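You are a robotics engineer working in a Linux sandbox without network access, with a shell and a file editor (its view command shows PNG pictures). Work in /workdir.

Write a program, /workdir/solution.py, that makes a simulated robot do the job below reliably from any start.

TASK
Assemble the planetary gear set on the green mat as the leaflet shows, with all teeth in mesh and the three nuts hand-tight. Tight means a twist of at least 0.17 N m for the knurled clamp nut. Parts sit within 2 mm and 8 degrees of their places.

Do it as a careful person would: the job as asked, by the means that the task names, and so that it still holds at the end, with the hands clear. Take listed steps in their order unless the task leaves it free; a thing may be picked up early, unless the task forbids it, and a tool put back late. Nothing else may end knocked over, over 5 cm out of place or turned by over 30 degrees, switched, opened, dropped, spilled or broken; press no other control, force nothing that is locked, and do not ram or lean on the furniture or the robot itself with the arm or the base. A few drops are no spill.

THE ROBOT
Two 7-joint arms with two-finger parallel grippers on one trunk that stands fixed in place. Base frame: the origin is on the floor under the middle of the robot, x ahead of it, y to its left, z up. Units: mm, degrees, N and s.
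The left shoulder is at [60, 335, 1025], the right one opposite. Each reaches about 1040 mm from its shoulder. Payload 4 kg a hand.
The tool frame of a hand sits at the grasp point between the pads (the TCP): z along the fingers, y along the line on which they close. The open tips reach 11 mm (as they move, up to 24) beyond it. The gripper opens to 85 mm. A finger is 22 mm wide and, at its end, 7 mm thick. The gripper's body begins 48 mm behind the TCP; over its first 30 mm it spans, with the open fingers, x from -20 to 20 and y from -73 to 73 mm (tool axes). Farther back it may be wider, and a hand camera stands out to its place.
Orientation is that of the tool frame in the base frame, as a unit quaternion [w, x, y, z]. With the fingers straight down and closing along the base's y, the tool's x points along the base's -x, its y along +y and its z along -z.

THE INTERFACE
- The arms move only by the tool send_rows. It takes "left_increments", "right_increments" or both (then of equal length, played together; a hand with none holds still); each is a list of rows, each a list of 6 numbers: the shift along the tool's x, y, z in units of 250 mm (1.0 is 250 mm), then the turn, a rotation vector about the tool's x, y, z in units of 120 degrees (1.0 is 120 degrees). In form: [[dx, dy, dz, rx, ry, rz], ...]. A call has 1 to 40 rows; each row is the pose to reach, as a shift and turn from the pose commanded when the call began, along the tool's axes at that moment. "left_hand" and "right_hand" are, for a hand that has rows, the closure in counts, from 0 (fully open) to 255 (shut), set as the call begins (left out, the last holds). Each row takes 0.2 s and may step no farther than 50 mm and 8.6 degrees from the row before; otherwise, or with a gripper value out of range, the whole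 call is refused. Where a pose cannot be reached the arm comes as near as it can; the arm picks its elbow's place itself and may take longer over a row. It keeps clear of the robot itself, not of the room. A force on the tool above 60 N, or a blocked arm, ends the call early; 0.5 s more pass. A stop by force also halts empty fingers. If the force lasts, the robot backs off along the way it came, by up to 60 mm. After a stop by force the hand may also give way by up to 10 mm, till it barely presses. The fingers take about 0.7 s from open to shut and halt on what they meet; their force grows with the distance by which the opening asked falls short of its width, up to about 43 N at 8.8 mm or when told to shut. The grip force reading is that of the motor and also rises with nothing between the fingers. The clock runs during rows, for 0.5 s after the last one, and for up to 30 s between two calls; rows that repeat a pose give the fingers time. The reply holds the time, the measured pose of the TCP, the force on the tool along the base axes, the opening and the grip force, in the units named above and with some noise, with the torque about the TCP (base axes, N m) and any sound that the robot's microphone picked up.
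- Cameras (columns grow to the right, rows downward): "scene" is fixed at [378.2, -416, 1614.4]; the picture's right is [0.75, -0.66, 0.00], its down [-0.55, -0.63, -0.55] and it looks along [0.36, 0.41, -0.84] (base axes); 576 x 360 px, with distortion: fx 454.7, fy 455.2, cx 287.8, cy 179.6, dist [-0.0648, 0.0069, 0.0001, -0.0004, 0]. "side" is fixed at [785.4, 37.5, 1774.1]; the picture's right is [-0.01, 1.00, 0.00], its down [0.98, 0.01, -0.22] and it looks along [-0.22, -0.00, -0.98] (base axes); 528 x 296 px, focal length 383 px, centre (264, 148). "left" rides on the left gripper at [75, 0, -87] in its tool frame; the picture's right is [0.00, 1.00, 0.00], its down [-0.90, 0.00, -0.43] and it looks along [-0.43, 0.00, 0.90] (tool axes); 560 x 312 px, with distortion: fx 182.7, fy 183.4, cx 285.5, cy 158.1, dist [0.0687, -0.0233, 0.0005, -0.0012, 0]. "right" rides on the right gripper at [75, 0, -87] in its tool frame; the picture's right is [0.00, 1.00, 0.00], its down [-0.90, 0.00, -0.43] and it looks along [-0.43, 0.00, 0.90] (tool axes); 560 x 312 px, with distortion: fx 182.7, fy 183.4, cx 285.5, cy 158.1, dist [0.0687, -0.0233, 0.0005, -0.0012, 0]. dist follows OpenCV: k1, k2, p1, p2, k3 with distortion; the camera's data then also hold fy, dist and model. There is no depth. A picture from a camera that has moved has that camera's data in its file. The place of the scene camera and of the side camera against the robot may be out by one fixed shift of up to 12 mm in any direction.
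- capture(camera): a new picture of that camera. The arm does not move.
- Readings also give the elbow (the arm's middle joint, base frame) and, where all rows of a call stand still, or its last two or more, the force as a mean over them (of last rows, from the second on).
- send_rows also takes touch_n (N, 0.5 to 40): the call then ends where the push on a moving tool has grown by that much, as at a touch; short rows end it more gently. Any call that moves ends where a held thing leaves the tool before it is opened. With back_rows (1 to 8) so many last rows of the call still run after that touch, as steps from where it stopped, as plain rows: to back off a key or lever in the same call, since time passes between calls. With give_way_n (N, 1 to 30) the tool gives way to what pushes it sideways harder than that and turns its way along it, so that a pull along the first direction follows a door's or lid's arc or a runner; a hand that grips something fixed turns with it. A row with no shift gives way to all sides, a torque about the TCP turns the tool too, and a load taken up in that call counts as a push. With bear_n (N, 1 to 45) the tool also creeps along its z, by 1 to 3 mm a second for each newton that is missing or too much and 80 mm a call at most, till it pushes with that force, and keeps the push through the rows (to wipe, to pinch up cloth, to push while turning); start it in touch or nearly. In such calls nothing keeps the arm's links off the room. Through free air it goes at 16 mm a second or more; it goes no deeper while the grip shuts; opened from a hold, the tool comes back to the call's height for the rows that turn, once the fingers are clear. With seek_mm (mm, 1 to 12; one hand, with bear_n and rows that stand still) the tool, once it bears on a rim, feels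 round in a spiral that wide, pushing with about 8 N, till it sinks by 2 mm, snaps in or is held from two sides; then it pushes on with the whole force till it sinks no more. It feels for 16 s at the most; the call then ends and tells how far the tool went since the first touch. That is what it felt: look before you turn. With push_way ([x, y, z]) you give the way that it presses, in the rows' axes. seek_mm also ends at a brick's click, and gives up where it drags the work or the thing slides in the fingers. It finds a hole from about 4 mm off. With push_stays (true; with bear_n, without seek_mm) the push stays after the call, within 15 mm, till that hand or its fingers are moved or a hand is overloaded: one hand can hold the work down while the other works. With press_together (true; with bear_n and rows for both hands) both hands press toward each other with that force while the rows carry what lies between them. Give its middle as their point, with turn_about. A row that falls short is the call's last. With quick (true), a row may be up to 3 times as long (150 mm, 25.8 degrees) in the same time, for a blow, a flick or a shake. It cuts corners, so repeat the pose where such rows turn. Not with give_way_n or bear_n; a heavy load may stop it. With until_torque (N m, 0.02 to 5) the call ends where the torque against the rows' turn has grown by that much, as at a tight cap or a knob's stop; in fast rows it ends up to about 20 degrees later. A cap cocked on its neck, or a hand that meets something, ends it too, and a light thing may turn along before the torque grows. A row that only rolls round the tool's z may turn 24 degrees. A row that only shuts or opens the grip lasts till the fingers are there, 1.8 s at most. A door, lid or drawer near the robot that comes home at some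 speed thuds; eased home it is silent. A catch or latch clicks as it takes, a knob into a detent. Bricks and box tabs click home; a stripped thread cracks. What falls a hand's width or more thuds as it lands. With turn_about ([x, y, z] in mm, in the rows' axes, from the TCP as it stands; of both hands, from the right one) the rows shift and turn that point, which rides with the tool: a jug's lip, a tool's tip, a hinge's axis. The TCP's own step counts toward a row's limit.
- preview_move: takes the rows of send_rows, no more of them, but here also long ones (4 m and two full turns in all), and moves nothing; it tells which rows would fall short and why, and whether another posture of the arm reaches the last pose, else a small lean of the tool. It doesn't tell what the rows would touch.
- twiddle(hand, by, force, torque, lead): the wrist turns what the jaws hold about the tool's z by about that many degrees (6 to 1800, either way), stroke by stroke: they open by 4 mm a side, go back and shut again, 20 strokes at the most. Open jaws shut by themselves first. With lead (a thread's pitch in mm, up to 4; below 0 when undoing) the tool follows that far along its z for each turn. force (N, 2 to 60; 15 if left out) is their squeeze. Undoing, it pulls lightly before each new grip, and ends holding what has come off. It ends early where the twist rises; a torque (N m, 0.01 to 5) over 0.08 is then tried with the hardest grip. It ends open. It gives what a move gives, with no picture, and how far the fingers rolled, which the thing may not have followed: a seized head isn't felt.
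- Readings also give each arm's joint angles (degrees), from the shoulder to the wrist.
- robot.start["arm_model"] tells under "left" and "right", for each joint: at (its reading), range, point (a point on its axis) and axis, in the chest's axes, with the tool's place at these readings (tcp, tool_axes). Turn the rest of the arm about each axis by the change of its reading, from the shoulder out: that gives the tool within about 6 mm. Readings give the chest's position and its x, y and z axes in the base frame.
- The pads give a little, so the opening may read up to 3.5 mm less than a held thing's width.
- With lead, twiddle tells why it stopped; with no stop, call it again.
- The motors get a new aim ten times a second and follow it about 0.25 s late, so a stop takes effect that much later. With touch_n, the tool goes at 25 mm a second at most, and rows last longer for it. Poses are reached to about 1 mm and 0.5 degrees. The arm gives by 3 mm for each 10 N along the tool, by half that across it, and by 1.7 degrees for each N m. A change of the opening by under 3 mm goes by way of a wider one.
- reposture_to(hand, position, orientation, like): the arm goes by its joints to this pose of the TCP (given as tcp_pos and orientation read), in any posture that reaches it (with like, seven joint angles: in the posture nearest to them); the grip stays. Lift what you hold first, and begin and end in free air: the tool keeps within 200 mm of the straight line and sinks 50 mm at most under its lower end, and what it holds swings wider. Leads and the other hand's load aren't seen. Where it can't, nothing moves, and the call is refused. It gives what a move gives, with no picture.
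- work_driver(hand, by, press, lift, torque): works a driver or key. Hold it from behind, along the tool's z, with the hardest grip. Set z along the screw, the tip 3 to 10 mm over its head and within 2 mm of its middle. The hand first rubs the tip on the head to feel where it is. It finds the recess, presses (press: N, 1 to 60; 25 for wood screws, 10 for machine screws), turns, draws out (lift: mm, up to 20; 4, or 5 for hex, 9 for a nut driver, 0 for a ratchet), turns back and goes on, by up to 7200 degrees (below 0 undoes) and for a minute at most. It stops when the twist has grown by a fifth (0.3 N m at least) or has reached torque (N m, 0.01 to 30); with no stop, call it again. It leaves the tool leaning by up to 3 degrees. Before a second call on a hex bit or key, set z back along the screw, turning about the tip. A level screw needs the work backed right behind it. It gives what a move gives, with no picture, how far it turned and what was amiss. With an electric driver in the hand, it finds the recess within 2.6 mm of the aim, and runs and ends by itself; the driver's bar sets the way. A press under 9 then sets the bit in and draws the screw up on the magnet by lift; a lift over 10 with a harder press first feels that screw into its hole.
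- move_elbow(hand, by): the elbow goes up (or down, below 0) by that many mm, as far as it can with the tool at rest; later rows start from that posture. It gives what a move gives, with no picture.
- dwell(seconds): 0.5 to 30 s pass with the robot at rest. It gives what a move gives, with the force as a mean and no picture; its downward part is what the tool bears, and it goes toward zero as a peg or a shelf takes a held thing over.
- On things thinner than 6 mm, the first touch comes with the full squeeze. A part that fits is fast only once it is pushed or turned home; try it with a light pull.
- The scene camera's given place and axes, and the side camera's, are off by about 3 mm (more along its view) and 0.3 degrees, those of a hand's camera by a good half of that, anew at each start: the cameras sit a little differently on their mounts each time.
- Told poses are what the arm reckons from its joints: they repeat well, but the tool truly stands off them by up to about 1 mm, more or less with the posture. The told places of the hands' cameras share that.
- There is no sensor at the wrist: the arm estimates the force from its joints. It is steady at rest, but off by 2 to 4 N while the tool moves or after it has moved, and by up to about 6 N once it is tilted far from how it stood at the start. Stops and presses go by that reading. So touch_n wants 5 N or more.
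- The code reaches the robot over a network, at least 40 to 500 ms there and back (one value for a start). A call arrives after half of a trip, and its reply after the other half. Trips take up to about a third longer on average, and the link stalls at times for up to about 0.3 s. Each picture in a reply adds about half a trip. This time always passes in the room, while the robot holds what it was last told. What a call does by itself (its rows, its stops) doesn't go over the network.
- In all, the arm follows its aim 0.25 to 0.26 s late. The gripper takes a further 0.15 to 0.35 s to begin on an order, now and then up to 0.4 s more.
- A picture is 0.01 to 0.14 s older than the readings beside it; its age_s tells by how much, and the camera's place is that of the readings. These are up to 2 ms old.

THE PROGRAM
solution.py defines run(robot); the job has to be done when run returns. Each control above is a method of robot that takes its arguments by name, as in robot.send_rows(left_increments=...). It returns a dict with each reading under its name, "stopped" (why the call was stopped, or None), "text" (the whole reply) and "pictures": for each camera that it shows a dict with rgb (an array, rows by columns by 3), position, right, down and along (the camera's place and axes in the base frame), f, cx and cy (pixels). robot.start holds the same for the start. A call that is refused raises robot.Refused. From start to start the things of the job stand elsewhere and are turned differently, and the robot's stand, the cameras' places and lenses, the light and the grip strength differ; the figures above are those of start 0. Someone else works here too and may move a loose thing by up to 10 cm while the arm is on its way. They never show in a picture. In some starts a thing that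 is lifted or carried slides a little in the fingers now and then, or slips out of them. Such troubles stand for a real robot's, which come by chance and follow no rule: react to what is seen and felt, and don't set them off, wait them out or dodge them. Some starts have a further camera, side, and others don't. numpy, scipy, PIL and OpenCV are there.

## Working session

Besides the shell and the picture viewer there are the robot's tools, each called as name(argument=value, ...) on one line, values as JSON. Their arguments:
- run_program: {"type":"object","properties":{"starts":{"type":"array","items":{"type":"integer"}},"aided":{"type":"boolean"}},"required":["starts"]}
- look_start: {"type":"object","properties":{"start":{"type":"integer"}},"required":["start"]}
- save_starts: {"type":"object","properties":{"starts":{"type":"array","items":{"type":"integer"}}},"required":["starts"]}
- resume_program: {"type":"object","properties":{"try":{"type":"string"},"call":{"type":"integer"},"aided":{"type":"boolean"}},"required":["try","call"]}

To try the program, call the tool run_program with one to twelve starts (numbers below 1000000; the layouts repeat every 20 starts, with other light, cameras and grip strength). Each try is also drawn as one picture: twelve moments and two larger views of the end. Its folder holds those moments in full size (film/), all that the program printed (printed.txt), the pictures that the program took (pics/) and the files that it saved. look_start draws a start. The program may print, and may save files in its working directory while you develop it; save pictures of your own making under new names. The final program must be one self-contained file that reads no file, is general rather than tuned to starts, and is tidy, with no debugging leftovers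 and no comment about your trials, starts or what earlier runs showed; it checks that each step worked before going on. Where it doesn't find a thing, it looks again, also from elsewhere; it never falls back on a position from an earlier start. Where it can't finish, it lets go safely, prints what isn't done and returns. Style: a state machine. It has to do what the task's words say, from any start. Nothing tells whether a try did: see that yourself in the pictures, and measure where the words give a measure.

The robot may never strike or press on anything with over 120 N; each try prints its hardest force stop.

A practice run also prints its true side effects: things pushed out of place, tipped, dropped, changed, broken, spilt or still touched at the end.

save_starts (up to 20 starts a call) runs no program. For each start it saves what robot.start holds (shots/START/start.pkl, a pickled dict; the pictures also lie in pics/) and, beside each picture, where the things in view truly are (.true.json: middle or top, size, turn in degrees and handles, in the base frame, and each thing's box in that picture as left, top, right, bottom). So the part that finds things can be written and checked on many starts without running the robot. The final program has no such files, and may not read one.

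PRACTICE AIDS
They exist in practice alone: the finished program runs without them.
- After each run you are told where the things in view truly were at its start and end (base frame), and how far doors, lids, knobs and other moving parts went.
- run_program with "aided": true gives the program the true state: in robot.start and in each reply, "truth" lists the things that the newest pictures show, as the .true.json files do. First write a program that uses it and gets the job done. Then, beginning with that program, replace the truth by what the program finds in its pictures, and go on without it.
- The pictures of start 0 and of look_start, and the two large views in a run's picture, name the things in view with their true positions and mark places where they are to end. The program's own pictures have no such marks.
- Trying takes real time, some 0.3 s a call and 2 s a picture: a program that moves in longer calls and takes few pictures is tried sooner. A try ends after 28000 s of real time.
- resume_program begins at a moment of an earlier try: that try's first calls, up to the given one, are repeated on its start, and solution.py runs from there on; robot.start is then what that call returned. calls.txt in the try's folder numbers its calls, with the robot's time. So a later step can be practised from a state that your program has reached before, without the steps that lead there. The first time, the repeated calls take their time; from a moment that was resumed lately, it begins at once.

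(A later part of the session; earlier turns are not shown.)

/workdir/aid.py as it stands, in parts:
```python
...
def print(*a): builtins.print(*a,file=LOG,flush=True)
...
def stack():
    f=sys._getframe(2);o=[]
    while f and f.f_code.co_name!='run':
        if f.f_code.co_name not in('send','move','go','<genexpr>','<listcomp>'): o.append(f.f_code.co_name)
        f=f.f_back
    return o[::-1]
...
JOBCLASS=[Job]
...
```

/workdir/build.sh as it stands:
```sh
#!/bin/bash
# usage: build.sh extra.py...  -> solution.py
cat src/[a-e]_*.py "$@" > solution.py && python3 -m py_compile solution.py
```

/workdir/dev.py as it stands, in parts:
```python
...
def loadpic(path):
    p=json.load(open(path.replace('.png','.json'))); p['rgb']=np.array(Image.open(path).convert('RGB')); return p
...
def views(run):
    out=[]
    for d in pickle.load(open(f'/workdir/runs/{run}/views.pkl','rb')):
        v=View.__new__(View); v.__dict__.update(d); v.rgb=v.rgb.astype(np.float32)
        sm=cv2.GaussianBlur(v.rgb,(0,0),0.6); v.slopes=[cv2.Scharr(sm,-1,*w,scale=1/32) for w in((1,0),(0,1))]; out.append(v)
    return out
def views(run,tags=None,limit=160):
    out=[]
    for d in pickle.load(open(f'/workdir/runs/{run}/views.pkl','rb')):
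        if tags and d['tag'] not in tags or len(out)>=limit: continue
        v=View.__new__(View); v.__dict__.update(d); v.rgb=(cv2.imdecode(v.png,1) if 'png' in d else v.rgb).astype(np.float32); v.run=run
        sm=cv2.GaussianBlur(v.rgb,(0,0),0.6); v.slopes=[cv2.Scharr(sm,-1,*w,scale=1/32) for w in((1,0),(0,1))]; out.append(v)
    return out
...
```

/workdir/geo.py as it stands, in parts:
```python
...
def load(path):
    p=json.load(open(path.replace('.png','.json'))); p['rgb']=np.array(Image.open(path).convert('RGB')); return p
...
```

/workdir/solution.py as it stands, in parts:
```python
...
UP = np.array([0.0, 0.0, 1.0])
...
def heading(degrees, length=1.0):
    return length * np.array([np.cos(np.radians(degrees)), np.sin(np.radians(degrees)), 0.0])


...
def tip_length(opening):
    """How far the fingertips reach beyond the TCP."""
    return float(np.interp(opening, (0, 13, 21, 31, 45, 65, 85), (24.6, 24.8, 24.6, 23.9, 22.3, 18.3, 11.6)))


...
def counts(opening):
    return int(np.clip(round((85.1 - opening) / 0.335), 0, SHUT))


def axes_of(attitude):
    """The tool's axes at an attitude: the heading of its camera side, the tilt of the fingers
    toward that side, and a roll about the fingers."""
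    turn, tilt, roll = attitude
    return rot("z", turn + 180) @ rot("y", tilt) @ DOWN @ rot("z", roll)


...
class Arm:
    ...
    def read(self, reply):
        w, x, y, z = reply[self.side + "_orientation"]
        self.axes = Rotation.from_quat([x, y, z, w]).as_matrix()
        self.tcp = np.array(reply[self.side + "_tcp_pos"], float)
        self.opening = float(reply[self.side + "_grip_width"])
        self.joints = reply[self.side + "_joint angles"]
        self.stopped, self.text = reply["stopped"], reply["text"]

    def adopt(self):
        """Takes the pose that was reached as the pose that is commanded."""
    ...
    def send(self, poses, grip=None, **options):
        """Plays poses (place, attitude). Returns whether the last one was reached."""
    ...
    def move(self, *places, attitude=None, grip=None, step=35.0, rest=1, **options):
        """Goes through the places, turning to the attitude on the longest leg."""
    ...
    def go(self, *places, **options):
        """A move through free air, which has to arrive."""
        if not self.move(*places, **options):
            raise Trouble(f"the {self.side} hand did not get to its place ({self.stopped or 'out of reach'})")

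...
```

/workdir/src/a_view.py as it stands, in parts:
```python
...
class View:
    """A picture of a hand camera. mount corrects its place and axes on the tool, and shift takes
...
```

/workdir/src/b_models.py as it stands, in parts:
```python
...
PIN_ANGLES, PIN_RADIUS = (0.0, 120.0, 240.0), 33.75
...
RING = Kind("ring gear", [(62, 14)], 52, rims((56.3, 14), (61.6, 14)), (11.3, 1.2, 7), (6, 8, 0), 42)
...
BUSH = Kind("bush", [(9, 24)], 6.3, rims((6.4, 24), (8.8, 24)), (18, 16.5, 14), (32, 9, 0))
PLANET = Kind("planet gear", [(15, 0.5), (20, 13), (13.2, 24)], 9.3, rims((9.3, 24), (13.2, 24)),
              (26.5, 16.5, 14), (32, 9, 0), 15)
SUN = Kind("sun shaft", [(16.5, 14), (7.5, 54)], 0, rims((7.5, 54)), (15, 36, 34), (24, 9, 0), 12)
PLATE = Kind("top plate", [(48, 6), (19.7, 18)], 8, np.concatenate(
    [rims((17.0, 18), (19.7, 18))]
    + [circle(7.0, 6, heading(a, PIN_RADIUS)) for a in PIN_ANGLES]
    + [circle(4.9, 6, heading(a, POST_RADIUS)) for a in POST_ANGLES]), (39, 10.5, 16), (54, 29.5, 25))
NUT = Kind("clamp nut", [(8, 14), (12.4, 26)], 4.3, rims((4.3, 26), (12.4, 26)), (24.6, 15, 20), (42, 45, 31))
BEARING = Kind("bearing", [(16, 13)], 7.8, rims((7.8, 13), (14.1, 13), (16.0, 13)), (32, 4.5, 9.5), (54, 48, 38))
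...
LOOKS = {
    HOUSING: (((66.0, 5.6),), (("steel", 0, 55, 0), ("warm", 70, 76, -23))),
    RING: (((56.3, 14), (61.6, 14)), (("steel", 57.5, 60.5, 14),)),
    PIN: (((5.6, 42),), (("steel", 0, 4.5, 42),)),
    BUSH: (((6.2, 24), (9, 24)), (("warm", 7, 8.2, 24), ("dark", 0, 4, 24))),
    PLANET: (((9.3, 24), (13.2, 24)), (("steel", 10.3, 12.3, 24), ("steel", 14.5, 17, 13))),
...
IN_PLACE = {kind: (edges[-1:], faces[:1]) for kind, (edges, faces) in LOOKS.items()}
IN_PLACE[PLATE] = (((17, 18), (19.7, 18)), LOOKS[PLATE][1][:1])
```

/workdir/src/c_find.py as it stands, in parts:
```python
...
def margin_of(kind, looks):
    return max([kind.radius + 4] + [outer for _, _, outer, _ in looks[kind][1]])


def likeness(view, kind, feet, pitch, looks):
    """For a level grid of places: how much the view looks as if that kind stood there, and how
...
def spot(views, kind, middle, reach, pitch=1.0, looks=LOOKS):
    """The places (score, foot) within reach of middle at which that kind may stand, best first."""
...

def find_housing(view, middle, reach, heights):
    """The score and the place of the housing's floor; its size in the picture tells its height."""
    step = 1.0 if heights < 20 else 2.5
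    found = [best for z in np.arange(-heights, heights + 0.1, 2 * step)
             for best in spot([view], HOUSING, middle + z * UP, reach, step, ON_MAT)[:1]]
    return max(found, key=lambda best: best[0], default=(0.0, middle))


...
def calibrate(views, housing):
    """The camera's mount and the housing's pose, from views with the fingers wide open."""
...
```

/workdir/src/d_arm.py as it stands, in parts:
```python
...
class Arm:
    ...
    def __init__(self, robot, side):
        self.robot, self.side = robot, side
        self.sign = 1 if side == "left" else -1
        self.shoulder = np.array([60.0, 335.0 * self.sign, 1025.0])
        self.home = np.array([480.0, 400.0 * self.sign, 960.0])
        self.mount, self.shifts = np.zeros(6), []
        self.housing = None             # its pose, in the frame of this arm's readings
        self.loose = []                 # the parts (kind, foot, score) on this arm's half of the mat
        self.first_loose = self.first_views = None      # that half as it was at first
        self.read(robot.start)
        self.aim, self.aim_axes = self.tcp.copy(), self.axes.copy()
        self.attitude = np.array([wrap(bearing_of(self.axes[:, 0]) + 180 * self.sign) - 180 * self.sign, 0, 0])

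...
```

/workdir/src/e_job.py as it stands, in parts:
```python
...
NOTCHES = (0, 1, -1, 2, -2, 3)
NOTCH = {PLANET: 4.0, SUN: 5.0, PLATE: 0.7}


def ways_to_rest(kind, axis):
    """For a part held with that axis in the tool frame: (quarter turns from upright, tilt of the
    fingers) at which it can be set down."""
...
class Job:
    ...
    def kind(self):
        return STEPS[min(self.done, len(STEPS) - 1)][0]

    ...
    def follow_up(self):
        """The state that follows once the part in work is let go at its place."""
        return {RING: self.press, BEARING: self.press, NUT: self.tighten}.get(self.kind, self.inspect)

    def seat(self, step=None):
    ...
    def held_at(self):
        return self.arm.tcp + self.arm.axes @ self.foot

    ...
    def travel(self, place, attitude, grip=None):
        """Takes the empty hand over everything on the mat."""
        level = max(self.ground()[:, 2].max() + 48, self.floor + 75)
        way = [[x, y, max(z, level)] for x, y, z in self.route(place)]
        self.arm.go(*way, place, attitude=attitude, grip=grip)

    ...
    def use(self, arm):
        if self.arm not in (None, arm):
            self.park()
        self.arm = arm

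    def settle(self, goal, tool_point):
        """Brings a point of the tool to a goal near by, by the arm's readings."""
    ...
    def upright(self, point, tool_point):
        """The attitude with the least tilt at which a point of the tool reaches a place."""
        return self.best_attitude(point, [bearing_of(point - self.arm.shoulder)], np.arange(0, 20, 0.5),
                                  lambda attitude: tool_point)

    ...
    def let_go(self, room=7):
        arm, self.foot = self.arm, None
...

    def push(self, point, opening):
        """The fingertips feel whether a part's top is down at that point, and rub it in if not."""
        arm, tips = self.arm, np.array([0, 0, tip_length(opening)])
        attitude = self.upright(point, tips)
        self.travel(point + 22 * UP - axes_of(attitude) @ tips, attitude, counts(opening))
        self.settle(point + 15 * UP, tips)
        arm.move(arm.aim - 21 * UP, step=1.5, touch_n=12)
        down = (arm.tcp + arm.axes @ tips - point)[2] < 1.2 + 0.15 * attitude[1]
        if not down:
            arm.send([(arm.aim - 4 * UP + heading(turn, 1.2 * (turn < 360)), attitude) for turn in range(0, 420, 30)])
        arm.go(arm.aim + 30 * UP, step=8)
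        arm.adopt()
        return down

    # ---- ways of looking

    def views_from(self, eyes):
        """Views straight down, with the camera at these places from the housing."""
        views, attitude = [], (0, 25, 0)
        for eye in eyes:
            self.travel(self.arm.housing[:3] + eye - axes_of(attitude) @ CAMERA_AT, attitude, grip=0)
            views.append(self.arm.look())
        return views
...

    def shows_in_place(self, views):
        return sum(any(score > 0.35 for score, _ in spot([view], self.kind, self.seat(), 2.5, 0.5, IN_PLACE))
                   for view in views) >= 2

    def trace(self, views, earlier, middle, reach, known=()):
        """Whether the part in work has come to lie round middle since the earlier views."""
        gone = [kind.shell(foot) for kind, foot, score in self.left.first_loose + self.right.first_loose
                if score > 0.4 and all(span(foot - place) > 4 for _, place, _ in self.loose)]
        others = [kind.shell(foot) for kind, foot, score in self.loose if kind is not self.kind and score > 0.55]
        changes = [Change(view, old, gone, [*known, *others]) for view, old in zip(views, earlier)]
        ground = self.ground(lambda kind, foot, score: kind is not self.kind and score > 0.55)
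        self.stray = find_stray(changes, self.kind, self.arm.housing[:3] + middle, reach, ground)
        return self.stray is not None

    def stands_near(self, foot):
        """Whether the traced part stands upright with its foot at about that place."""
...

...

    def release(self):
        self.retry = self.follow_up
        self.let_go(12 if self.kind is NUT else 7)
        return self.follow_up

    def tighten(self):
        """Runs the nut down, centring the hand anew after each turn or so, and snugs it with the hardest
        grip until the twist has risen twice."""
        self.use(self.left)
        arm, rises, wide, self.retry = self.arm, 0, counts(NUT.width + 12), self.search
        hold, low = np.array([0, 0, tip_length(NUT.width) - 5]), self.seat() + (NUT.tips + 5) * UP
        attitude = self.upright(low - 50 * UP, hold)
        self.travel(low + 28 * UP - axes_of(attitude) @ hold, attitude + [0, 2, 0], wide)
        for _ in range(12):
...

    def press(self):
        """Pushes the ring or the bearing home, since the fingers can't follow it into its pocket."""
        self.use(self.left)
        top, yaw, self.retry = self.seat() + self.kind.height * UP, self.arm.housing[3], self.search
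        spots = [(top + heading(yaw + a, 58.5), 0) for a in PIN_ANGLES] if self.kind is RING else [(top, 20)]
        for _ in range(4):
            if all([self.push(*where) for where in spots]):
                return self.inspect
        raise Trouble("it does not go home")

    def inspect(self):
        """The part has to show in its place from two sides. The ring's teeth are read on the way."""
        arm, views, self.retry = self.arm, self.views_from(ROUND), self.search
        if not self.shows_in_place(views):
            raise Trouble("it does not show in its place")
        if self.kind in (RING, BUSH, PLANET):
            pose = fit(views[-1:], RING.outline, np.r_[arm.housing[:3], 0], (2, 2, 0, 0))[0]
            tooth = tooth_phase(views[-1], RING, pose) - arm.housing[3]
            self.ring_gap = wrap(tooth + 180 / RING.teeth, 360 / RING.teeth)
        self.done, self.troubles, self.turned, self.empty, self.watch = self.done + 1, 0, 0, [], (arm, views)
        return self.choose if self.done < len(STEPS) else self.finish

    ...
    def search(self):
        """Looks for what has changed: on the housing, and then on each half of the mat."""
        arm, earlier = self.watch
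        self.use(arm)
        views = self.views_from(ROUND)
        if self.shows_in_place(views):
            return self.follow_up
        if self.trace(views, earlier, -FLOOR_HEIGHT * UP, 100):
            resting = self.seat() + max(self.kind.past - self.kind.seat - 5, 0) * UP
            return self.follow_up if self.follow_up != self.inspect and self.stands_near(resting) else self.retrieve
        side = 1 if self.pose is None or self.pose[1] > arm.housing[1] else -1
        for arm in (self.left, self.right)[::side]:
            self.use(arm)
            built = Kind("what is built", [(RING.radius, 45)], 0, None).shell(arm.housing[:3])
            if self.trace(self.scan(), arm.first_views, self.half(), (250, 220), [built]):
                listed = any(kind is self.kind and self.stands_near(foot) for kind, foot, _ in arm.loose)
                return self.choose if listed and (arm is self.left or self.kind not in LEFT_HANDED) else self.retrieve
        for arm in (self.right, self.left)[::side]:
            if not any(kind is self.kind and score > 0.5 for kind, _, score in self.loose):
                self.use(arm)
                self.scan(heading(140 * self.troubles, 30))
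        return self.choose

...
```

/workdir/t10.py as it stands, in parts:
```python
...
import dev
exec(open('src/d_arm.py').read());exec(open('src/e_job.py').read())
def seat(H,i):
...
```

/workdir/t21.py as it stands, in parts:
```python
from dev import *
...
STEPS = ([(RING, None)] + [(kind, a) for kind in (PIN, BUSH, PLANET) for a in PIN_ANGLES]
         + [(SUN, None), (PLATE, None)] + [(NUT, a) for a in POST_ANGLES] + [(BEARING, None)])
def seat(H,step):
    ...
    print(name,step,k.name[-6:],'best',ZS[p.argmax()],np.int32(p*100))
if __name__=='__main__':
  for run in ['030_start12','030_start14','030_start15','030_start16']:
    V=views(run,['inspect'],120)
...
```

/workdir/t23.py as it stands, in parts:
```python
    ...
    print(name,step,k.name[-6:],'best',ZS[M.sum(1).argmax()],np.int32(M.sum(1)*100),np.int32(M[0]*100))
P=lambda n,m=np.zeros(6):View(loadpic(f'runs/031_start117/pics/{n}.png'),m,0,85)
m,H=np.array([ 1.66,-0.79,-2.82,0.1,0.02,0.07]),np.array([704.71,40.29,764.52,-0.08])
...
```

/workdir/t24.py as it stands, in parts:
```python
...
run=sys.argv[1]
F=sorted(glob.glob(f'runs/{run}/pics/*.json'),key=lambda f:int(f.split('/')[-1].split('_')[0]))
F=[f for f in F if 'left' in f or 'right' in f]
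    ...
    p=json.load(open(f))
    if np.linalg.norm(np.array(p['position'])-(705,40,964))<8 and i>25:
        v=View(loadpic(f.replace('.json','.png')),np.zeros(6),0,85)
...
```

View /workdir/top.png

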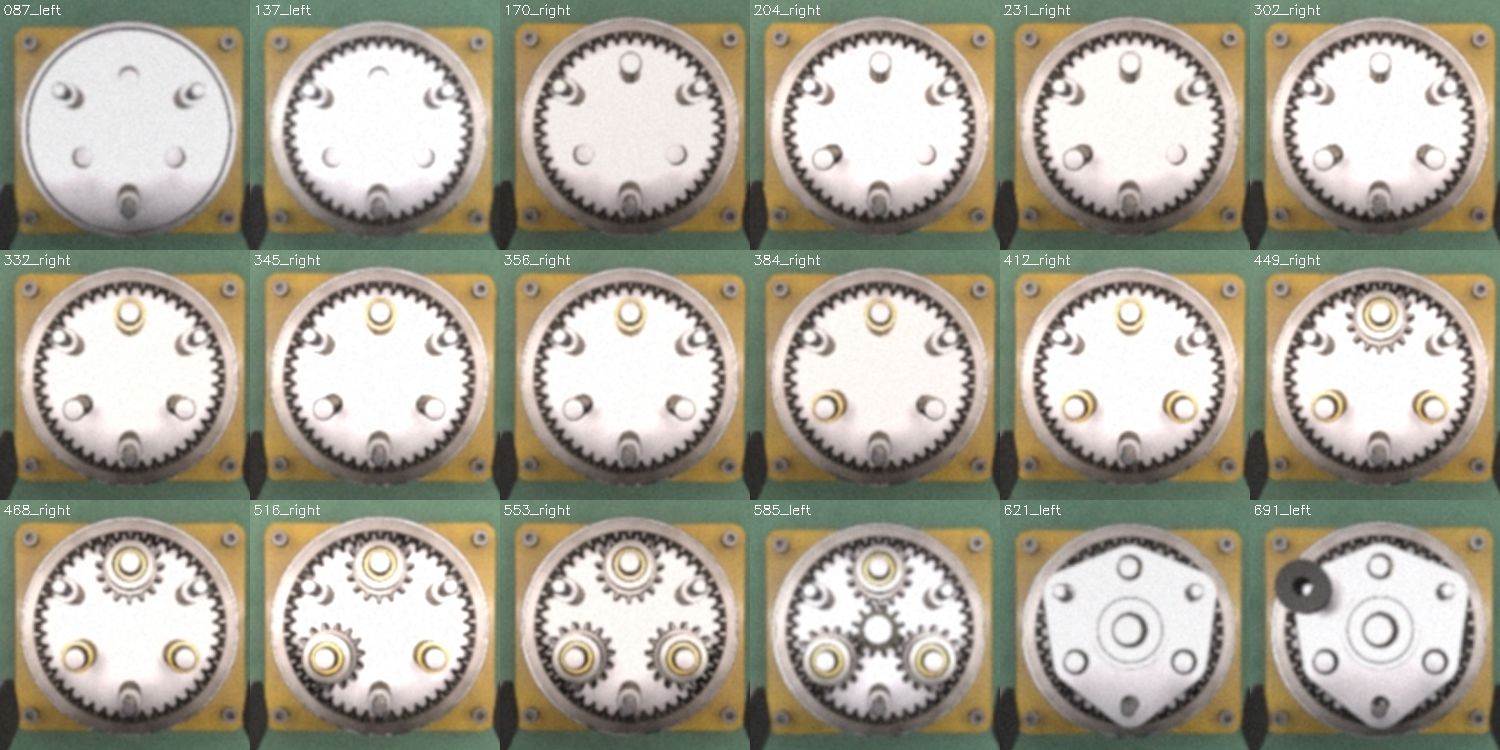

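```bash
cd /workdir && cat > t25.py <<'E'
from t21 import *
import sys
def sets031(run):
    F=sorted(glob.glob(f'runs/{run}/pics/*.json'),key=lambda f:int(f.split('/')[-1].split('_')[0]))
    F=[f for f in F if ('left' in f or 'right' in f) and not f.split('/')[-1].startswith('000')]
    P=lambda f,m=np.zeros(6):View(loadpic(f.replace('.json','.png')),m,0,85)
    cal={}
    for side,sl in(('right',slice(1,5)),('left',slice(0,4))):
        cal[side]=calibrate([P(f) for f in [f for f in F if side in f][sl]],np.array([705,40,764,0.]))
    for i,f in enumerate(F):
        if i>25 and np.linalg.norm(np.array(json.load(open(f))['position'])-(705,40,964))<8:
            m,H,_=cal['left' if 'left' in f else 'right']
            yield f.split('/')[-1][:-5],[P(g,m) for g in F[i-4:i+1]],H
def field(v,kind,middle,looks=IN_PLACE,pitch=.5,reach=4):
    margin=margin_of(kind,looks); st=np.arange(-reach-margin,reach+margin,pitch)
    feet=np.stack(np.meshgrid(st,st,[0.],indexing='ij'),-1)[:,:,0]+middle
    sc,tr=likeness(v,kind,feet,pitch,looks); d=np.hypot(*(feet-middle)[...,:2].T).T
    return [(sc*(tr>0.05))[d<=r].max() for r in(1.5,2.5)]
def rec(W,H,s):
    k=STEPS[s][0]; p=seat(H,s)
    return np.array([[max([a for a,_ in spot([v],k,p,2.5,.5,IN_PLACE)],default=0)]+field(v,k,p) for v in W]).T
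if __name__=='__main__':
  R=[]
  for run in ['030_start12','030_start14','030_start15','030_start16']:
    V=views(run,['inspect'],120)
    for i in range(0,len(V),5):
        W=V[i:i+5]; s=W[0].done; R.append((run,s,1,rec(W,W[0].H,s)))
        if s<15: R.append((run,s+1,0,rec(W,W[0].H,s+1)))
  for run in ['031_start117','031_start118','031_start119','031_start105']:
    s=-1
    for name,W,H in sets031(run):
        if s<15:
            r=rec(W,H,s+1)
            if (r[2]>0.45).sum()>=3: s+=1
            else: print(run,name,'not yet',s+1,r[2])
        if s>=0: R.append((run+name,s,1,rec(W,H,s)))
        if s<15: R.append((run+name,s+1,0,rec(W,H,s+1)))
  pickle.dump(R,open('inplace.pkl','wb'))
E
time python3 t25.py; python3 - <<'E'
import pickle,numpy as np
np.set_printoptions(precision=2,suppress=True,linewidth=200)
R=pickle.load(open('/workdir/inplace.pkl','rb'))
for s in range(16):
    o=''
    for m in range(3):
        for nth in (2,3):
            pos=[np.sort(r[m])[-nth] for n,t,y,r in R if t==s and y]; neg=[np.sort(r[m])[-nth] for n,t,y,r in R if t==s and not y]
            o+=' m%d n%d %.2f/%.2f '%(m,nth,min(pos),max(neg,default=0))
    print(s,len(pos),len(neg),o)
E
```

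```text
031_start117 108_left not yet 1 [0.08 0.   0.08 0.32 0.09]
031_start117 181_left not yet 1 [0.09 0.   0.06 0.34 0.09]
031_start118 146_left not yet 1 [0.12 0.   0.07 0.24 0.09]
031_start118 269_right not yet 4 [0.01 0.   0.01 0.02 0.  ]
031_start118 335_left not yet 5 [0.   0.07 0.   0.03 0.  ]
031_start118 432_right not yet 6 [0.   0.06 0.   0.03 0.03]
031_start118 542_right not yet 8 [0.1  0.28 0.06 0.   0.35]
031_start119 137_left not yet 1 [0.06 0.   0.06 0.25 0.1 ]
031_start119 231_right not yet 3 [0.06 0.09 0.27 0.19 0.1 ]
031_start119 345_right not yet 5 [0.   0.07 0.   0.04 0.01]
031_start119 356_right not yet 5 [0.   0.05 0.   0.05 0.  ]
031_start119 468_right not yet 8 [0.17 0.31 0.11 0.01 0.4 ]
031_start105 139_left not yet 1 [0.13 0.   0.03 0.2  0.09]
031_start105 267_right not yet 4 [0.03 0.   0.   0.02 0.  ]
031_start105 287_right not yet 4 [0.04 0.   0.01 0.03 0.  ]
031_start105 507_right not yet 9 [0.02 0.19 0.04 0.03 0.22]
0 13 0  m0 n2 0.00/0.00  m0 n3 0.00/0.00  m1 n2 0.68/0.00  m1 n3 0.54/0.00  m2 n2 0.68/0.00  m2 n3 0.63/0.00 
1 8 13  m0 n2 0.54/0.00  m0 n3 0.52/0.00  m1 n2 0.67/0.11  m1 n3 0.66/0.09  m2 n2 0.70/0.15  m2 n3 0.67/0.12 
2 9 8  m0 n2 0.54/0.10  m0 n3 0.41/0.00  m1 n2 0.69/0.16  m1 n3 0.48/0.14  m2 n2 0.69/0.20  m2 n3 0.48/0.17 
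3 11 9  m0 n2 0.53/0.00  m0 n3 0.41/0.00  m1 n2 0.66/0.19  m1 n3 0.47/0.11  m2 n2 0.66/0.20  m2 n3 0.47/0.20 
4 11 11  m0 n2 0.00/0.00  m0 n3 0.00/0.00  m1 n2 0.57/0.05  m1 n3 0.49/0.01  m2 n2 0.60/0.07  m2 n3 0.49/0.03 
5 9 11  m0 n2 0.55/0.00  m0 n3 0.43/0.00  m1 n2 0.63/0.05  m1 n3 0.55/0.03  m2 n2 0.63/0.06  m2 n3 0.56/0.06 
6 8 9  m0 n2 0.54/0.00  m0 n3 0.45/0.00  m1 n2 0.63/0.06  m1 n3 0.51/0.05  m2 n2 0.63/0.07  m2 n3 0.51/0.06 
7 10 8  m0 n2 0.61/0.00  m0 n3 0.54/0.00  m1 n2 0.70/0.14  m1 n3 0.58/0.11  m2 n2 0.77/0.23  m2 n3 0.59/0.17 
8 9 10  m0 n2 0.63/0.00  m0 n3 0.46/0.00  m1 n2 0.70/0.10  m1 n3 0.63/0.04  m2 n2 0.70/0.33  m2 n3 0.63/0.20 
9 8 9  m0 n2 0.54/0.00  m0 n3 0.00/0.00  m1 n2 0.61/0.17  m1 n3 0.60/0.11  m2 n2 0.65/0.30  m2 n3 0.61/0.22 
10 8 8  m0 n2 0.61/0.31  m0 n3 0.54/0.28  m1 n2 0.73/0.38  m1 n3 0.73/0.27  m2 n2 0.74/0.38  m2 n3 0.73/0.36 
11 8 8  m0 n2 0.48/0.00  m0 n3 0.33/0.00  m1 n2 0.62/0.08  m1 n3 0.61/0.07  m2 n2 0.62/0.10  m2 n3 0.62/0.09 
12 8 8  m0 n2 0.54/0.00  m0 n3 0.44/0.00  m1 n2 0.66/0.02  m1 n3 0.60/0.01  m2 n2 0.67/0.04  m2 n3 0.60/0.01 
13 8 8  m0 n2 0.64/0.00  m0 n3 0.63/0.00  m1 n2 0.84/0.01  m1 n3 0.80/0.01  m2 n2 0.84/0.02  m2 n3 0.80/0.01 
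14 8 8  m0 n2 0.53/0.00  m0 n3 0.44/0.00  m1 n2 0.66/0.04  m1 n3 0.59/0.01  m2 n2 0.66/0.07  m2 n3 0.59/0.03 
15 8 8  m0 n2 0.39/0.00  m0 n3 0.37/0.00  m1 n2 0.51/0.01  m1 n3 0.49/0.00  m2 n2 0.51/0.01  m2 n3 0.49/0.01 
real	2m17.630s
user	2m19.200s
sys	0m1.906s
```

```bash
cd /workdir && python3 - <<'E'
import pickle,numpy as np
np.set_printoptions(precision=2,suppress=True,linewidth=200)
R=pickle.load(open('/workdir/inplace.pkl','rb'))
for s in range(16):
    o=''
    for m in (1,2):
      for f in (lambda a:np.sort(a)[-3:].mean(),lambda a:np.sort(a)[-4:].mean(),lambda a:np.sort(a)[-4:-1].mean()):
        pos=[f(r[m]) for n,t,y,r in R if t==s and y]; neg=[f(r[m]) for n,t,y,r in R if t==s and not y]
        o+='  %.2f/%.2f '%(min(pos),max(neg,default=0))
    print(s,o)
for n,t,y,r in R:
    if t==10 or t==9 and y or t==0: print(n,t,y,r[1])
E
```

```text
0   0.68/0.00   0.63/0.00   0.58/0.00   0.70/0.00   0.68/0.00   0.63/0.00 
1   0.70/0.11   0.64/0.08   0.59/0.07   0.72/0.21   0.65/0.18   0.61/0.11 
2   0.67/0.18   0.62/0.16   0.55/0.14   0.67/0.23   0.63/0.20   0.55/0.17 
3   0.65/0.19   0.62/0.14   0.54/0.11   0.65/0.24   0.62/0.21   0.54/0.17 
4   0.58/0.05   0.54/0.03   0.49/0.02   0.62/0.06   0.59/0.05   0.54/0.04 
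5   0.65/0.05   0.60/0.04   0.56/0.03   0.68/0.07   0.62/0.06   0.58/0.04 
6   0.66/0.07   0.60/0.05   0.54/0.04   0.66/0.07   0.62/0.06   0.57/0.05 
7   0.72/0.15   0.68/0.13   0.63/0.11   0.74/0.23   0.70/0.20   0.65/0.17 
8   0.72/0.15   0.70/0.11   0.67/0.05   0.74/0.29   0.72/0.25   0.67/0.20 
9   0.65/0.20   0.63/0.17   0.59/0.12   0.72/0.29   0.69/0.25   0.63/0.22 
10   0.75/0.39   0.74/0.34   0.72/0.29   0.75/0.41   0.74/0.38   0.73/0.33 
11   0.68/0.10   0.66/0.09   0.61/0.06   0.68/0.12   0.66/0.10   0.61/0.08 
12   0.66/0.05   0.63/0.04   0.61/0.01   0.71/0.07   0.67/0.06   0.61/0.02 
13   0.84/0.01   0.79/0.01   0.77/0.01   0.84/0.02   0.80/0.01   0.78/0.01 
14   0.68/0.08   0.65/0.06   0.63/0.02   0.68/0.08   0.65/0.06   0.63/0.03 
15   0.57/0.01   0.55/0.01   0.49/0.00   0.57/0.01   0.55/0.01   0.49/0.01 
030_start12 0 1 [0.76 0.73 0.74 0.74 0.52]
030_start12 9 1 [0.52 0.64 0.96 0.49 0.81]
030_start12 10 0 [0.21 0.41 0.33 0.25 0.03]
030_start12 10 1 [0.73 0.   0.71 0.73 0.8 ]
030_start14 0 1 [0.72 0.71 0.76 0.74 0.48]
030_start14 9 1 [0.69 0.64 0.95 0.53 0.86]
030_start14 10 0 [0.24 0.61 0.19 0.27 0.02]
030_start14 10 1 [0.81 0.21 0.82 0.58 0.9 ]
030_start15 0 1 [0.77 0.72 0.79 0.71 0.56]
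030_start15 9 1 [0.65 0.53 0.98 0.52 0.83]
030_start15 10 0 [0.23 0.53 0.3  0.23 0.03]
030_start15 10 1 [0.79 0.49 0.79 0.71 0.83]
030_start16 0 1 [0.8  0.74 0.79 0.71 0.55]
030_start16 9 1 [0.7  0.5  0.97 0.5  0.85]
030_start16 10 0 [0.26 0.46 0.29 0.25 0.05]
030_start16 10 1 [0.74 0.   0.72 0.76 0.74]
031_start117087_left 0 1 [0.52 0.62 0.45 0.81 0.85]
031_start117108_left 0 1 [0.5  0.6  0.47 0.83 0.85]
031_start117181_left 0 1 [0.77 0.73 0.71 0.7  0.48]
031_start117500_right 9 1 [0.61 0.6  0.49 0.57 0.73]
031_start117500_right 10 0 [0.2  0.51 0.16 0.12 0.05]
031_start117533_left 10 1 [0.77 0.33 0.78 0.79 0.86]
031_start118090_left 0 1 [0.51 0.54 0.49 0.7  0.8 ]
031_start118146_left 0 1 [0.74 0.67 0.75 0.66 0.47]
031_start118634_right 9 1 [0.54 0.7  0.93 0.51 0.79]
031_start118634_right 10 0 [0.26 0.4  0.32 0.25 0.03]
031_start118667_left 10 1 [0.85 0.18 0.9  0.67 0.94]
031_start119087_left 0 1 [0.51 0.56 0.5  0.69 0.77]
031_start119137_left 0 1 [0.75 0.69 0.67 0.64 0.49]
031_start119553_right 9 1 [0.5  0.71 0.9  0.46 0.82]
031_start119553_right 10 0 [0.23 0.5  0.38 0.27 0.03]
031_start119585_left 10 1 [0.86 0.48 0.9  0.72 0.93]
031_start105087_left 0 1 [0.51 0.54 0.41 0.68 0.81]
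031_start105139_left 0 1 [0.76 0.7  0.74 0.78 0.54]
031_start105554_right 9 1 [0.48 0.64 0.93 0.57 0.65]
031_start105554_right 10 0 [0.1  0.53 0.38 0.27 0.03]
031_start105586_left 10 1 [0.82 0.39 0.81 0.7  0.9 ]
```

```bash
cd /workdir && cat > t26.py <<'E'
from t25 import *
S=[]
for run in ['030_start12','030_start14','030_start15','030_start16']:
    W=views(run,['survey'],120)[-5:]; S.append((run,0,W,W[0].H))
    W=views(run,['inspect'],5); S.append((run,1,W,W[0].H))
for run in ['031_start117','031_start118','031_start119','031_start105']:
    for i,(name,W,H) in zip(range(3),sets031(run)):
        if i==0 or i==(2 if run.endswith('117') else 1): S.append((run+name,int(i>0),W,H))
F=LOOKS[RING][1]
ALT=[(((56.3,14),),F),(LOOKS[RING][0],F),(((61.6,14),),F+(('dark',52.5,55,10),)),(((56.3,14),),F+(('dark',52.5,55,10),))]
for n,y,W,H in sorted(S,key=lambda s:s[1]):
    print(n[4:20].ljust(16),y,*[np.int32(100*np.array([field(v,RING,seat(H,0),{RING:a})[0] for v in W])) for a in ALT])
E
python3 t26.py
```

```text
start12          0 [40 19 42 35 34] [46 38 43 52 57] [0 0 0 0 0] [0 0 0 0 0]
start14          0 [40 23 42 34 43] [46 39 45 53 61] [0 0 0 0 0] [0 0 0 0 0]
start15          0 [39 23 42 36 33] [45 39 41 54 59] [0 0 0 0 0] [0 0 0 0 0]
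start16          0 [37 24 41 33 35] [41 41 43 53 60] [1 0 0 0 0] [1 0 1 0 0]
start117087_left 0 [37 25 40 36 32] [44 40 42 55 57] [0 0 0 0 0] [0 0 0 0 0]
start118090_left 0 [40 20 45 35 48] [45 36 45 50 61] [0 0 0 0 0] [0 0 0 0 0]
start119087_left 0 [42 20 41 36 46] [46 37 45 48 60] [0 0 0 0 0] [0 0 0 0 0]
start105087_left 0 [41 22 42 36 41] [45 37 39 49 58] [0 0 0 0 0] [0 0 0 0 0]
start12          1 [71 78 79 87 85] [72 75 76 76 68] [75 66 74 73 37] [71 70 79 87 59]
start14          1 [76 77 78 86 87] [73 73 77 77 64] [72 63 76 74 34] [76 66 78 86 64]
start15          1 [75 80 79 84 85] [75 75 78 75 67] [77 65 78 71 43] [75 71 79 84 65]
start16          1 [74 78 71 82 83] [74 75 74 73 66] [79 73 79 71 53] [74 76 71 82 81]
start117181_left 1 [75 78 75 86 85] [75 74 72 76 64] [76 63 70 69 36] [75 65 75 86 64]
start118146_left 1 [77 76 78 85 87] [75 71 76 74 64] [74 58 73 66 16] [77 64 76 85 32]
start119137_left 1 [77 76 78 83 87] [75 71 72 71 65] [74 55 65 64 20] [77 59 77 83 35]
start105139_left 1 [79 79 81 87 88] [77 74 77 81 69] [76 57 73 77 23] [79 63 81 87 39]
```

```bash
cd /workdir && python3 - <<'E'
import re,glob,numpy as np
exec(open('solution.py').read())
for f in sorted(glob.glob('runs/030*/log.txt')):
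    o=[]
    for l in open(f):
        m=re.match(r'\d+ t\d+ (\d+) l press/push tcp \[(.*?)\].* w (\S+) att \[(.*?)\].*true \[(.*?)\].*STOP',l)
        if m:
            k=STEPS[int(m.group(1))][0]; att=np.array(m.group(4).split(),float); tcp=np.array(m.group(2).split(),float)
            o.append('%s tilt%.0f dz %.1f (true %s)'%(k.name[:4],att[1],(tcp+axes_of(att)@[0,0,tip_length(0 if k is RING else 20)])[2]-k.height,m.group(5).split()[2]))
    print(f[9:16],o)
E
```

```text
start12 ['ring tilt0 dz -0.5 (true 0.2)']
start14 []
start15 ['bear tilt2 dz -0.3 (true -0.7)']
start16 []
```

```bash
cd /workdir && grep -h "press/push " runs/030_start1[46]/log.txt | sed 's/Tz [-0-9.]* //; s/q \[[^]]*\]//' | cut -c1-170 | head -30
```

```text
94 t236 0 l press/push tcp [55.1  0.6 38.6] F [-2.1  1.5  6.7] w 0.0 att [-23.   9.   0.]  true [ 0.8  0.8 -0.3] tilt 0 yaw -129.0  
95 t238 0 l press/push tcp [54.4  1.1 62.2] F [-0.5  0.  -1.8] w 0.0 att [-23.   9.   0.]  true [ 0.8  0.8 -0.3] tilt 0 yaw -129.0  
100 t247 0 l press/push tcp [-29.2  50.4  37.9] F [-3.2  0.9  9.4] w 0.0 att [-22.   0.   0.]  true [ 0.8  0.8 -0.3] tilt 0 yaw -129.0  
101 t249 0 l press/push tcp [-29.   50.3  62.9] F [-0.1 -0.1 -2. ] w 0.0 att [-22.   0.   0.]  true [ 0.8  0.8 -0.3] tilt 0 yaw -129.0  
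105 t256 0 l press/push tcp [-29.3 -50.3  37.8] F [-3.1  2.1  7.9] w 0.0 att [-29.   0.   0.]  true [ 0.8  0.8 -0.3] tilt 0 yaw -129.0  
106 t258 0 l press/push tcp [-30.  -50.8  63. ] F [-0.2  0.6 -1.7] w 0.0 att [-29.   0.   0.]  true [ 0.8  0.8 -0.3] tilt 0 yaw -129.0  
1017 t2399 15 l press/push tcp [ 0.   0.9 37.4] F [-3.6  2.   9.5] w 20.9 att [-25.   2.   0.]  true [ 0.8  0.8 -0.8] tilt 0 yaw -111.0  
1018 t2400 15 l press/push tcp [-0.8  0.3 61.7] F [-0.8 -0.5 -0.1] w 20.9 att [-25.   2.   0.]  true [-0.2  1.8 -0.8] tilt 0 yaw -111.0  
100 t241 0 l press/push tcp [54.7  1.1 38.2] F [-3.   0.5  7. ] w 0.0 att [-23.   9.   0.]  true [0.9 0.1 1. ] tilt 0 yaw -129.0  
101 t242 0 l press/push tcp [55.   1.8 62.3] F [ 0.2  0.4 -0.6] w 0.0 att [-23.   9.   0.]  true [0.9 0.1 1. ] tilt 0 yaw -129.0  
106 t251 0 l press/push tcp [-29.4  49.8  38.2] F [-1.3  1.4  7.5] w 0.0 att [-22.   0.   0.]  true [0.9 0.1 1. ] tilt 0 yaw -129.0  
107 t253 0 l press/push tcp [-29.8  49.9  63.1] F [ 1.1 -0.3 -1. ] w 0.0 att [-22.   0.   0.]  true [0.9 0.1 1. ] tilt 0 yaw -129.0  
112 t262 0 l press/push tcp [-29.3 -51.2  38. ] F [-1.7  1.1  6.5] w 0.0 att [-29.   0.   0.]  true [0.9 0.1 1. ] tilt 0 yaw -129.0  
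113 t264 0 l press/push tcp [-29.4 -51.2  62.9] F [0.1 0.7 0.2] w 0.0 att [-29.   0.   0.]  true [0.9 0.1 1. ] tilt 0 yaw -129.0  
898 t2850 15 l press/push tcp [-0.4  0.5 37.4] F [-3.4  0.4  6.9] w 20.4 att [-25.   2.   0.]  true [0.9 1.1 0.5] tilt 0 yaw -136.0  
899 t2852 15 l press/push tcp [-0.7  0.5 61.8] F [-1.  -0.1 -1.1] w 20.4 att [-25.   2.   0.]  true [0.9 1.1 0.5] tilt 0 yaw -136.0  
```

```bash
cd /workdir && cp -r src src_031 && cp solution.py sol_031.py && python3 - <<'E'
def sub(f,a,b):
    s=open(f).read(); assert s.count(a)==1,(f,a); open(f,'w').write(s.replace(a,b))
def between(f,a,b):
    s=open(f).read(); i=s.index(a); return s[i:s.index(b,i)]
J='src/e_job.py'; F='src/c_find.py'; M='src/b_models.py'
sub(F,'def find_housing(','''def shows_at(views, kind, foot):
    """Whether a part shows at its place in the gear set, the best and the worst view aside."""
    size = margin_of(kind, IN_PLACE) + 4
    offsets = np.stack(np.mgrid[-size:size:0.5, -size:size:0.5, 0:1], -1)[:, :, 0]
    near = np.linalg.norm(offsets, axis=2) <= 1.5
    rated = [likeness(view, kind, foot + offsets, 0.5, IN_PLACE) for view in views]
    scores = sorted((score * (trust > 0.05))[near].max() for score, trust in rated)
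    return np.mean(scores[1:-1]) > (0.5 if kind is SUN else 0.33)


def find_housing(''')
sub(M,'IN_PLACE[PLATE] =','IN_PLACE[RING] = (((56.3, 14),), LOOKS[RING][1] + (("dark", 52.5, 55, 10),))\nIN_PLACE[PLATE] =')
sub(J,between(J,'    def shows_in_place','    def trace'),'')
s=open(J).read().replace('self.shows_in_place(views)','shows_at(views, self.kind, self.seat())'); open(J,'w').write(s)
sub(J,'''        """The state that follows once the part in work is let go at its place."""
        return {RING: self.press, BEARING: self.press, NUT: self.tighten}.get(self.kind, self.inspect)
''','''        """The state that takes the part in work the rest of the way, once it is let go at its place."""
        return self.tighten if self.kind is NUT else self.press
''')
sub(J,between(J,'    def push(','    # ---- ways of looking'),'''    def push(self, point, opening):
        """The fingertips feel by how much a part's top stands over a point, and rub it in if it does."""
        arm, tips = self.arm, np.array([0, 0, tip_length(opening)])
        attitude = self.upright(point, tips)
        self.travel(point + 22 * UP - axes_of(attitude) @ tips, attitude, counts(opening))
        self.settle(point + 16 * UP, tips)
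        arm.move(arm.aim - 22 * UP, step=1.5, touch_n=12)
        proud = (arm.tcp + arm.axes @ tips - point)[2] - 0.15 * attitude[1]
        if proud > FLUSH:
            arm.send([(arm.aim - 4 * UP + heading(turn, 1.2 * (turn < 360)), attitude) for turn in range(0, 420, 30)])
        arm.go(arm.aim + 30 * UP, step=8)
        arm.adopt()
        return proud

''')
sub(J,between(J,'    def release(','    def tighten('),'''    def release(self):
        """The fingers can't follow the ring and the bearing into their pockets, so these are always pushed."""
        down = self.kind not in (RING, BEARING) and self.held_at()[2] < self.seat()[2] + 2.5
        self.retry = self.follow_up
        self.let_go(12 if self.kind is NUT else 7)
        return self.inspect if down and self.kind is not NUT else self.follow_up

''')
sub(J,between(J,'    def press(','    def inspect('),'''    def press(self):
        """Pushes the part home. If it will not go, it is taken out again."""
        self.use(self.left)
        top, yaw, self.retry = self.seat() + self.kind.height * UP, self.arm.housing[3], self.search
        points = [top + heading(yaw + a, 58.5) for a in PIN_ANGLES] if self.kind is RING else [top]
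        for _ in range(4):
            proud = [self.push(point, STRADDLE.get(self.kind, 0)) for point in points]
            if max(proud) <= FLUSH:
                return self.inspect
        self.stray = self.seat() + min(proud) * UP, UP
        return self.retrieve

''')
sub(J,'self.follow_up if self.follow_up != self.inspect and self.stands_near(resting)','self.follow_up if self.stands_near(resting)')
sub(J,'from two sides. The ring','from several sides. The ring')
sub(J,'''NOTCH = {PLANET: 4.0, SUN: 5.0, PLATE: 0.7}
''','''NOTCH = {PLANET: 4.0, SUN: 5.0, PLATE: 0.7}

STRADDLE = {BUSH: 15, PLANET: 21, PLATE: 30, BEARING: 20}       # the fingers' opening for a push on a part's top
FLUSH = 1.2                  # a top that is felt no higher than this over its place is down
''')
E
./build.sh final.py; awk 'length>120{print FILENAME":"FNR": "length}' src/*.py
cat > t27.py <<'E'
from t25 import *
for run in ['030_start12','030_start16']:
    W=views(run,['survey'],120)[-5:]; o=[int(shows_at(W,RING,seat(W[0].H,0)))]
    V=views(run,['inspect'],120)
    for i in range(0,len(V),5):
        W=V[i:i+5]; s=W[0].done; o.append(''.join(str(int(shows_at(W,STEPS[t][0],seat(W[0].H,t)))) for t in (s,s+1) if t<16))
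    print(run,*o)
for run in ['031_start119']:
    print([ (n,''.join(str(int(shows_at(W,STEPS[t][0],seat(H,t)))) for t in range(10))) for n,W,H in sets031(run)])
E
python3 t27.py
cat > wedge.py <<'E'

class J2(Job):
    def run(s):
        for a in (s.left,s.right): a.housing=np.array([705,40,764.,0]); a.first_loose=[]; a.adopt()
        s.arm=s.right; s.done=9
        print(s.press().__name__)
JOBCLASS.append(J2)
E
./build.sh aid.py wedge.py
```

```text
030_start12 0 10 10 10 10 10 10 10 10 10 10 10 10 10 10 10 1
030_start16 0 10 10 10 10 10 10 10 10 10 10 10 10 10 10 10 1
[('087_left', '0000000000'), ('137_left', '1000000000'), ('170_right', '1100000000'), ('204_right', '1110000000'), ('231_right', '1110000000'), ('302_right', '1111000000'), ('332_right', '1111100000'), ('345_right', '1111100000'), ('356_right', '1111100000'), ('384_right', '1111110000'), ('412_right', '1111111000'), ('449_right', '1111111100'), ('468_right', '1111111100'), ('516_right', '1111111110'), ('553_right', '1111111111'), ('585_left', '1111111111'), ('621_left', '1111000000'), ('691_left', '1111000000'), ('762_left', '1111000000'), ('825_left', '1111000000'), ('865_left', '1111000000')]
```

resume_program(try="031_start117", call=489, aided=true)

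```text
start 117: the program crashed; ended at 807 s after 2 calls; force stops 0; side effects: none; picture: runs/032_start117/film.png
truly, at the start (base frame, mm): toothed ring gear middle [604.0, 224.0, 737.0], turned -124.0 degrees; planet pin middle [645.0, -95.0, 755.0], turned 137.0 degrees; bronze planet bush middle [555.0, -132.0, 742.0], turned -118.0 degrees; planet gear middle [653.0, -167.0, 742.0], turned 72.0 degrees; planet pin middle [695.0, -95.0, 755.0], turned -13.0 degrees; bronze planet bush middle [666.0, -304.0, 742.0], turned 94.0 degrees; planet gear middle [726.0, -276.0, 742.0], turned -4.0 degrees; planet pin middle [745.0, -95.0, 755.0], turned 85.0 degrees; bronze planet bush middle [543.0, -24.0, 742.0], turned -134.0 degrees; planet gear middle [760.0, -198.0, 742.0], turned 147.0 degrees; sun gear shaft middle [569.0, 345.0, 757.0], turned 55.0 degrees; carrier top plate middle [766.0, 208.0, 739.0], turned -164.0 degrees; sun shaft bearing middle [799.0, -274.0, 736.0], turned -152.0 degrees; knurled clamp nut middle [673.0, 385.0, 743.0], turned 29.0 degrees; knurled clamp nut middle [731.0, 318.0, 743.0], turned 12.0 degrees; knurled clamp nut middle [786.0, 316.0, 743.0], turned -5.0 degrees
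truly, at the end (base frame, mm): toothed ring gear middle [705.0, 39.0, 771.0], turned -124.0 degrees; planet pin middle [688.0, 70.0, 775.0], turned 107.0 degrees; bronze planet bush middle [688.0, 69.0, 776.0], turned -148.0 degrees; planet gear middle [739.0, 40.0, 776.0], turned 97.0 degrees; planet pin middle [688.0, 11.0, 775.0], turned 11.0 degrees; bronze planet bush middle [688.0, 11.0, 776.0], turned 133.0 degrees; planet gear middle [688.0, 10.0, 776.0], turned -22.0 degrees; planet pin middle [739.0, 40.0, 775.0], turned 84.0 degrees; bronze planet bush middle [739.0, 40.0, 776.0], turned -134.0 degrees; planet gear middle [688.0, 69.0, 776.0], turned 169.0 degrees; sun gear shaft middle [706.0, 40.0, 791.0], turned 58.0 degrees; carrier top plate middle [766.0, 208.0, 739.0], turned -164.0 degrees; sun shaft bearing middle [799.0, -274.0, 736.0], turned -152.0 degrees; knurled clamp nut middle [673.0, 385.0, 743.0], turned 29.0 degrees; knurled clamp nut middle [731.0, 318.0, 743.0], turned 12.0 degrees; knurled clamp nut middle [786.0, 316.0, 743.0], turned -5.0 degrees
END 9 of 16
Traceback (most recent call last):
  File "solution.py", line 1442, in run
    try: j.run()
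         ~~~~~^^
  File "solution.py", line 1449, in run
    print(s.press().__name__)
          ~~~~~~~^^
  File "solution.py", line 1248, in press
    proud = [self.push(point, STRADDLE.get(self.kind, 0)) for point in points]
             ~~~~~~~~~^^^^^^^^^^^^^^^^^^^^^^^^^^^^^^^^^^^
  File "solution.py", line 1002, in push
    self.travel(point + 22 * UP - axes_of(attitude) @ tips, attitude, counts(opening))
    ~~~~~~~~~~~^^^^^^^^^^^^^^^^^^^^^^^^^^^^^^^^^^^^^^^^^^^^^^^^^^^^^^^^^^^^^^^^^^^^^^^
  File "solution.py", line 929, in travel
    self.arm.go(*way, place, attitude=attitude, grip=grip)
    ~~~~~~~~~~~^^^^^^^^^^^^^^^^^^^^^^^^^^^^^^^^^^^^^^^^^^^
  File "solution.py", line 731, in go
    raise Trouble(f"the {self.side} hand did not get to its place ({self.stopped or 'out of reach'})")
<run_path>.Trouble: the left hand did not get to its place (out of reach)
```

```bash
cd /workdir && sed -i 's/wrap(bearing_of(self.axes\[:, 0\]) + 180 \* self.sign) - 180 \* self.sign/wrap(bearing_of(self.axes[:, 0]) + 90 * self.sign) - 90 * self.sign/' src/d_arm.py && grep -n "90 \* self.sign" src/d_arm.py && python3 - <<'E'
import pickle,glob,numpy as np
S=set()
for f in glob.glob('/workdir/shots/*/start.pkl'):
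    d=pickle.load(open(f,'rb')); S.add((tuple(np.abs(np.round(d['left_orientation'],1))),tuple(np.abs(np.round(d['right_orientation'],1))),round(d['left_joint angles'][6],-1),round(d['right_joint angles'][6],-1)))
print(S)
E
./build.sh aid.py wedge.py
```

```text
63:        self.attitude = np.array([wrap(bearing_of(self.axes[:, 0]) + 90 * self.sign) - 90 * self.sign, 0, 0])
{((np.float64(0.0), np.float64(0.0), np.float64(1.0), np.float64(0.0)), (np.float64(0.0), np.float64(0.0), np.float64(1.0), np.float64(0.0)), 150.0, 150.0), ((np.float64(0.0), np.float64(0.0), np.float64(1.0), np.float64(0.0)), (np.float64(0.0), np.float64(0.0), np.float64(1.0), np.float64(0.0)), 150.0, 140.0), ((np.float64(0.0), np.float64(0.0), np.float64(1.0), np.float64(0.0)), (np.float64(0.0), np.float64(0.0), np.float64(1.0), np.float64(0.0)), 150.0, 130.0), ((np.float64(0.0), np.float64(0.0), np.float64(1.0), np.float64(0.0)), (np.float64(0.0), np.float64(0.0), np.float64(1.0), np.float64(0.0)), 160.0, 140.0), ((np.float64(0.0), np.float64(0.0), np.float64(1.0), np.float64(0.0)), (np.float64(0.0), np.float64(0.0), np.float64(1.0), np.float64(0.0)), 140.0, 150.0), ((np.float64(0.0), np.float64(0.0), np.float64(1.0), np.float64(0.0)), (np.float64(0.0), np.float64(0.0), np.float64(1.0), np.float64(0.0)), 140.0, 140.0)}
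```

resume_program(try="031_start117", call=457, aided=true)

```text
start 117: the program ran to its end; ended at 779 s after 11 calls; force stops 0; side effects: none; picture: runs/033_start117/film.png
truly, at the start (base frame, mm): toothed ring gear middle [604.0, 224.0, 737.0], turned -124.0 degrees; planet pin middle [645.0, -95.0, 755.0], turned 137.0 degrees; bronze planet bush middle [555.0, -132.0, 742.0], turned -118.0 degrees; planet gear middle [653.0, -167.0, 742.0], turned 72.0 degrees; planet pin middle [695.0, -95.0, 755.0], turned -13.0 degrees; bronze planet bush middle [666.0, -304.0, 742.0], turned 94.0 degrees; planet gear middle [726.0, -276.0, 742.0], turned -4.0 degrees; planet pin middle [745.0, -95.0, 755.0], turned 85.0 degrees; bronze planet bush middle [543.0, -24.0, 742.0], turned -134.0 degrees; planet gear middle [760.0, -198.0, 742.0], turned 147.0 degrees; sun gear shaft middle [569.0, 345.0, 757.0], turned 55.0 degrees; carrier top plate middle [766.0, 208.0, 739.0], turned -164.0 degrees; sun shaft bearing middle [799.0, -274.0, 736.0], turned -152.0 degrees; knurled clamp nut middle [673.0, 385.0, 743.0], turned 29.0 degrees; knurled clamp nut middle [731.0, 318.0, 743.0], turned 12.0 degrees; knurled clamp nut middle [786.0, 316.0, 743.0], turned -5.0 degrees
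truly, at the end (base frame, mm): toothed ring gear middle [705.0, 39.0, 771.0], turned -124.0 degrees; planet pin middle [688.0, 70.0, 775.0], turned 107.0 degrees; bronze planet bush middle [688.0, 69.0, 776.0], turned -148.0 degrees; planet gear middle [739.0, 40.0, 776.0], turned 96.0 degrees; planet pin middle [688.0, 11.0, 775.0], turned 11.0 degrees; bronze planet bush middle [687.0, 11.0, 776.0], turned 133.0 degrees; planet gear middle [687.0, 11.0, 776.0], turned -18.0 degrees; planet pin middle [739.0, 40.0, 775.0], turned 84.0 degrees; bronze planet bush middle [739.0, 40.0, 776.0], turned -134.0 degrees; planet gear middle [688.0, 69.0, 776.0], turned 169.0 degrees; sun gear shaft middle [569.0, 345.0, 757.0], turned 55.0 degrees; carrier top plate middle [766.0, 208.0, 739.0], turned -164.0 degrees; sun shaft bearing middle [799.0, -274.0, 736.0], turned -152.0 degrees; knurled clamp nut middle [673.0, 385.0, 743.0], turned 29.0 degrees; knurled clamp nut middle [731.0, 318.0, 743.0], turned 12.0 degrees; knurled clamp nut middle [786.0, 316.0, 743.0], turned -5.0 degrees
END 9 of 16
```

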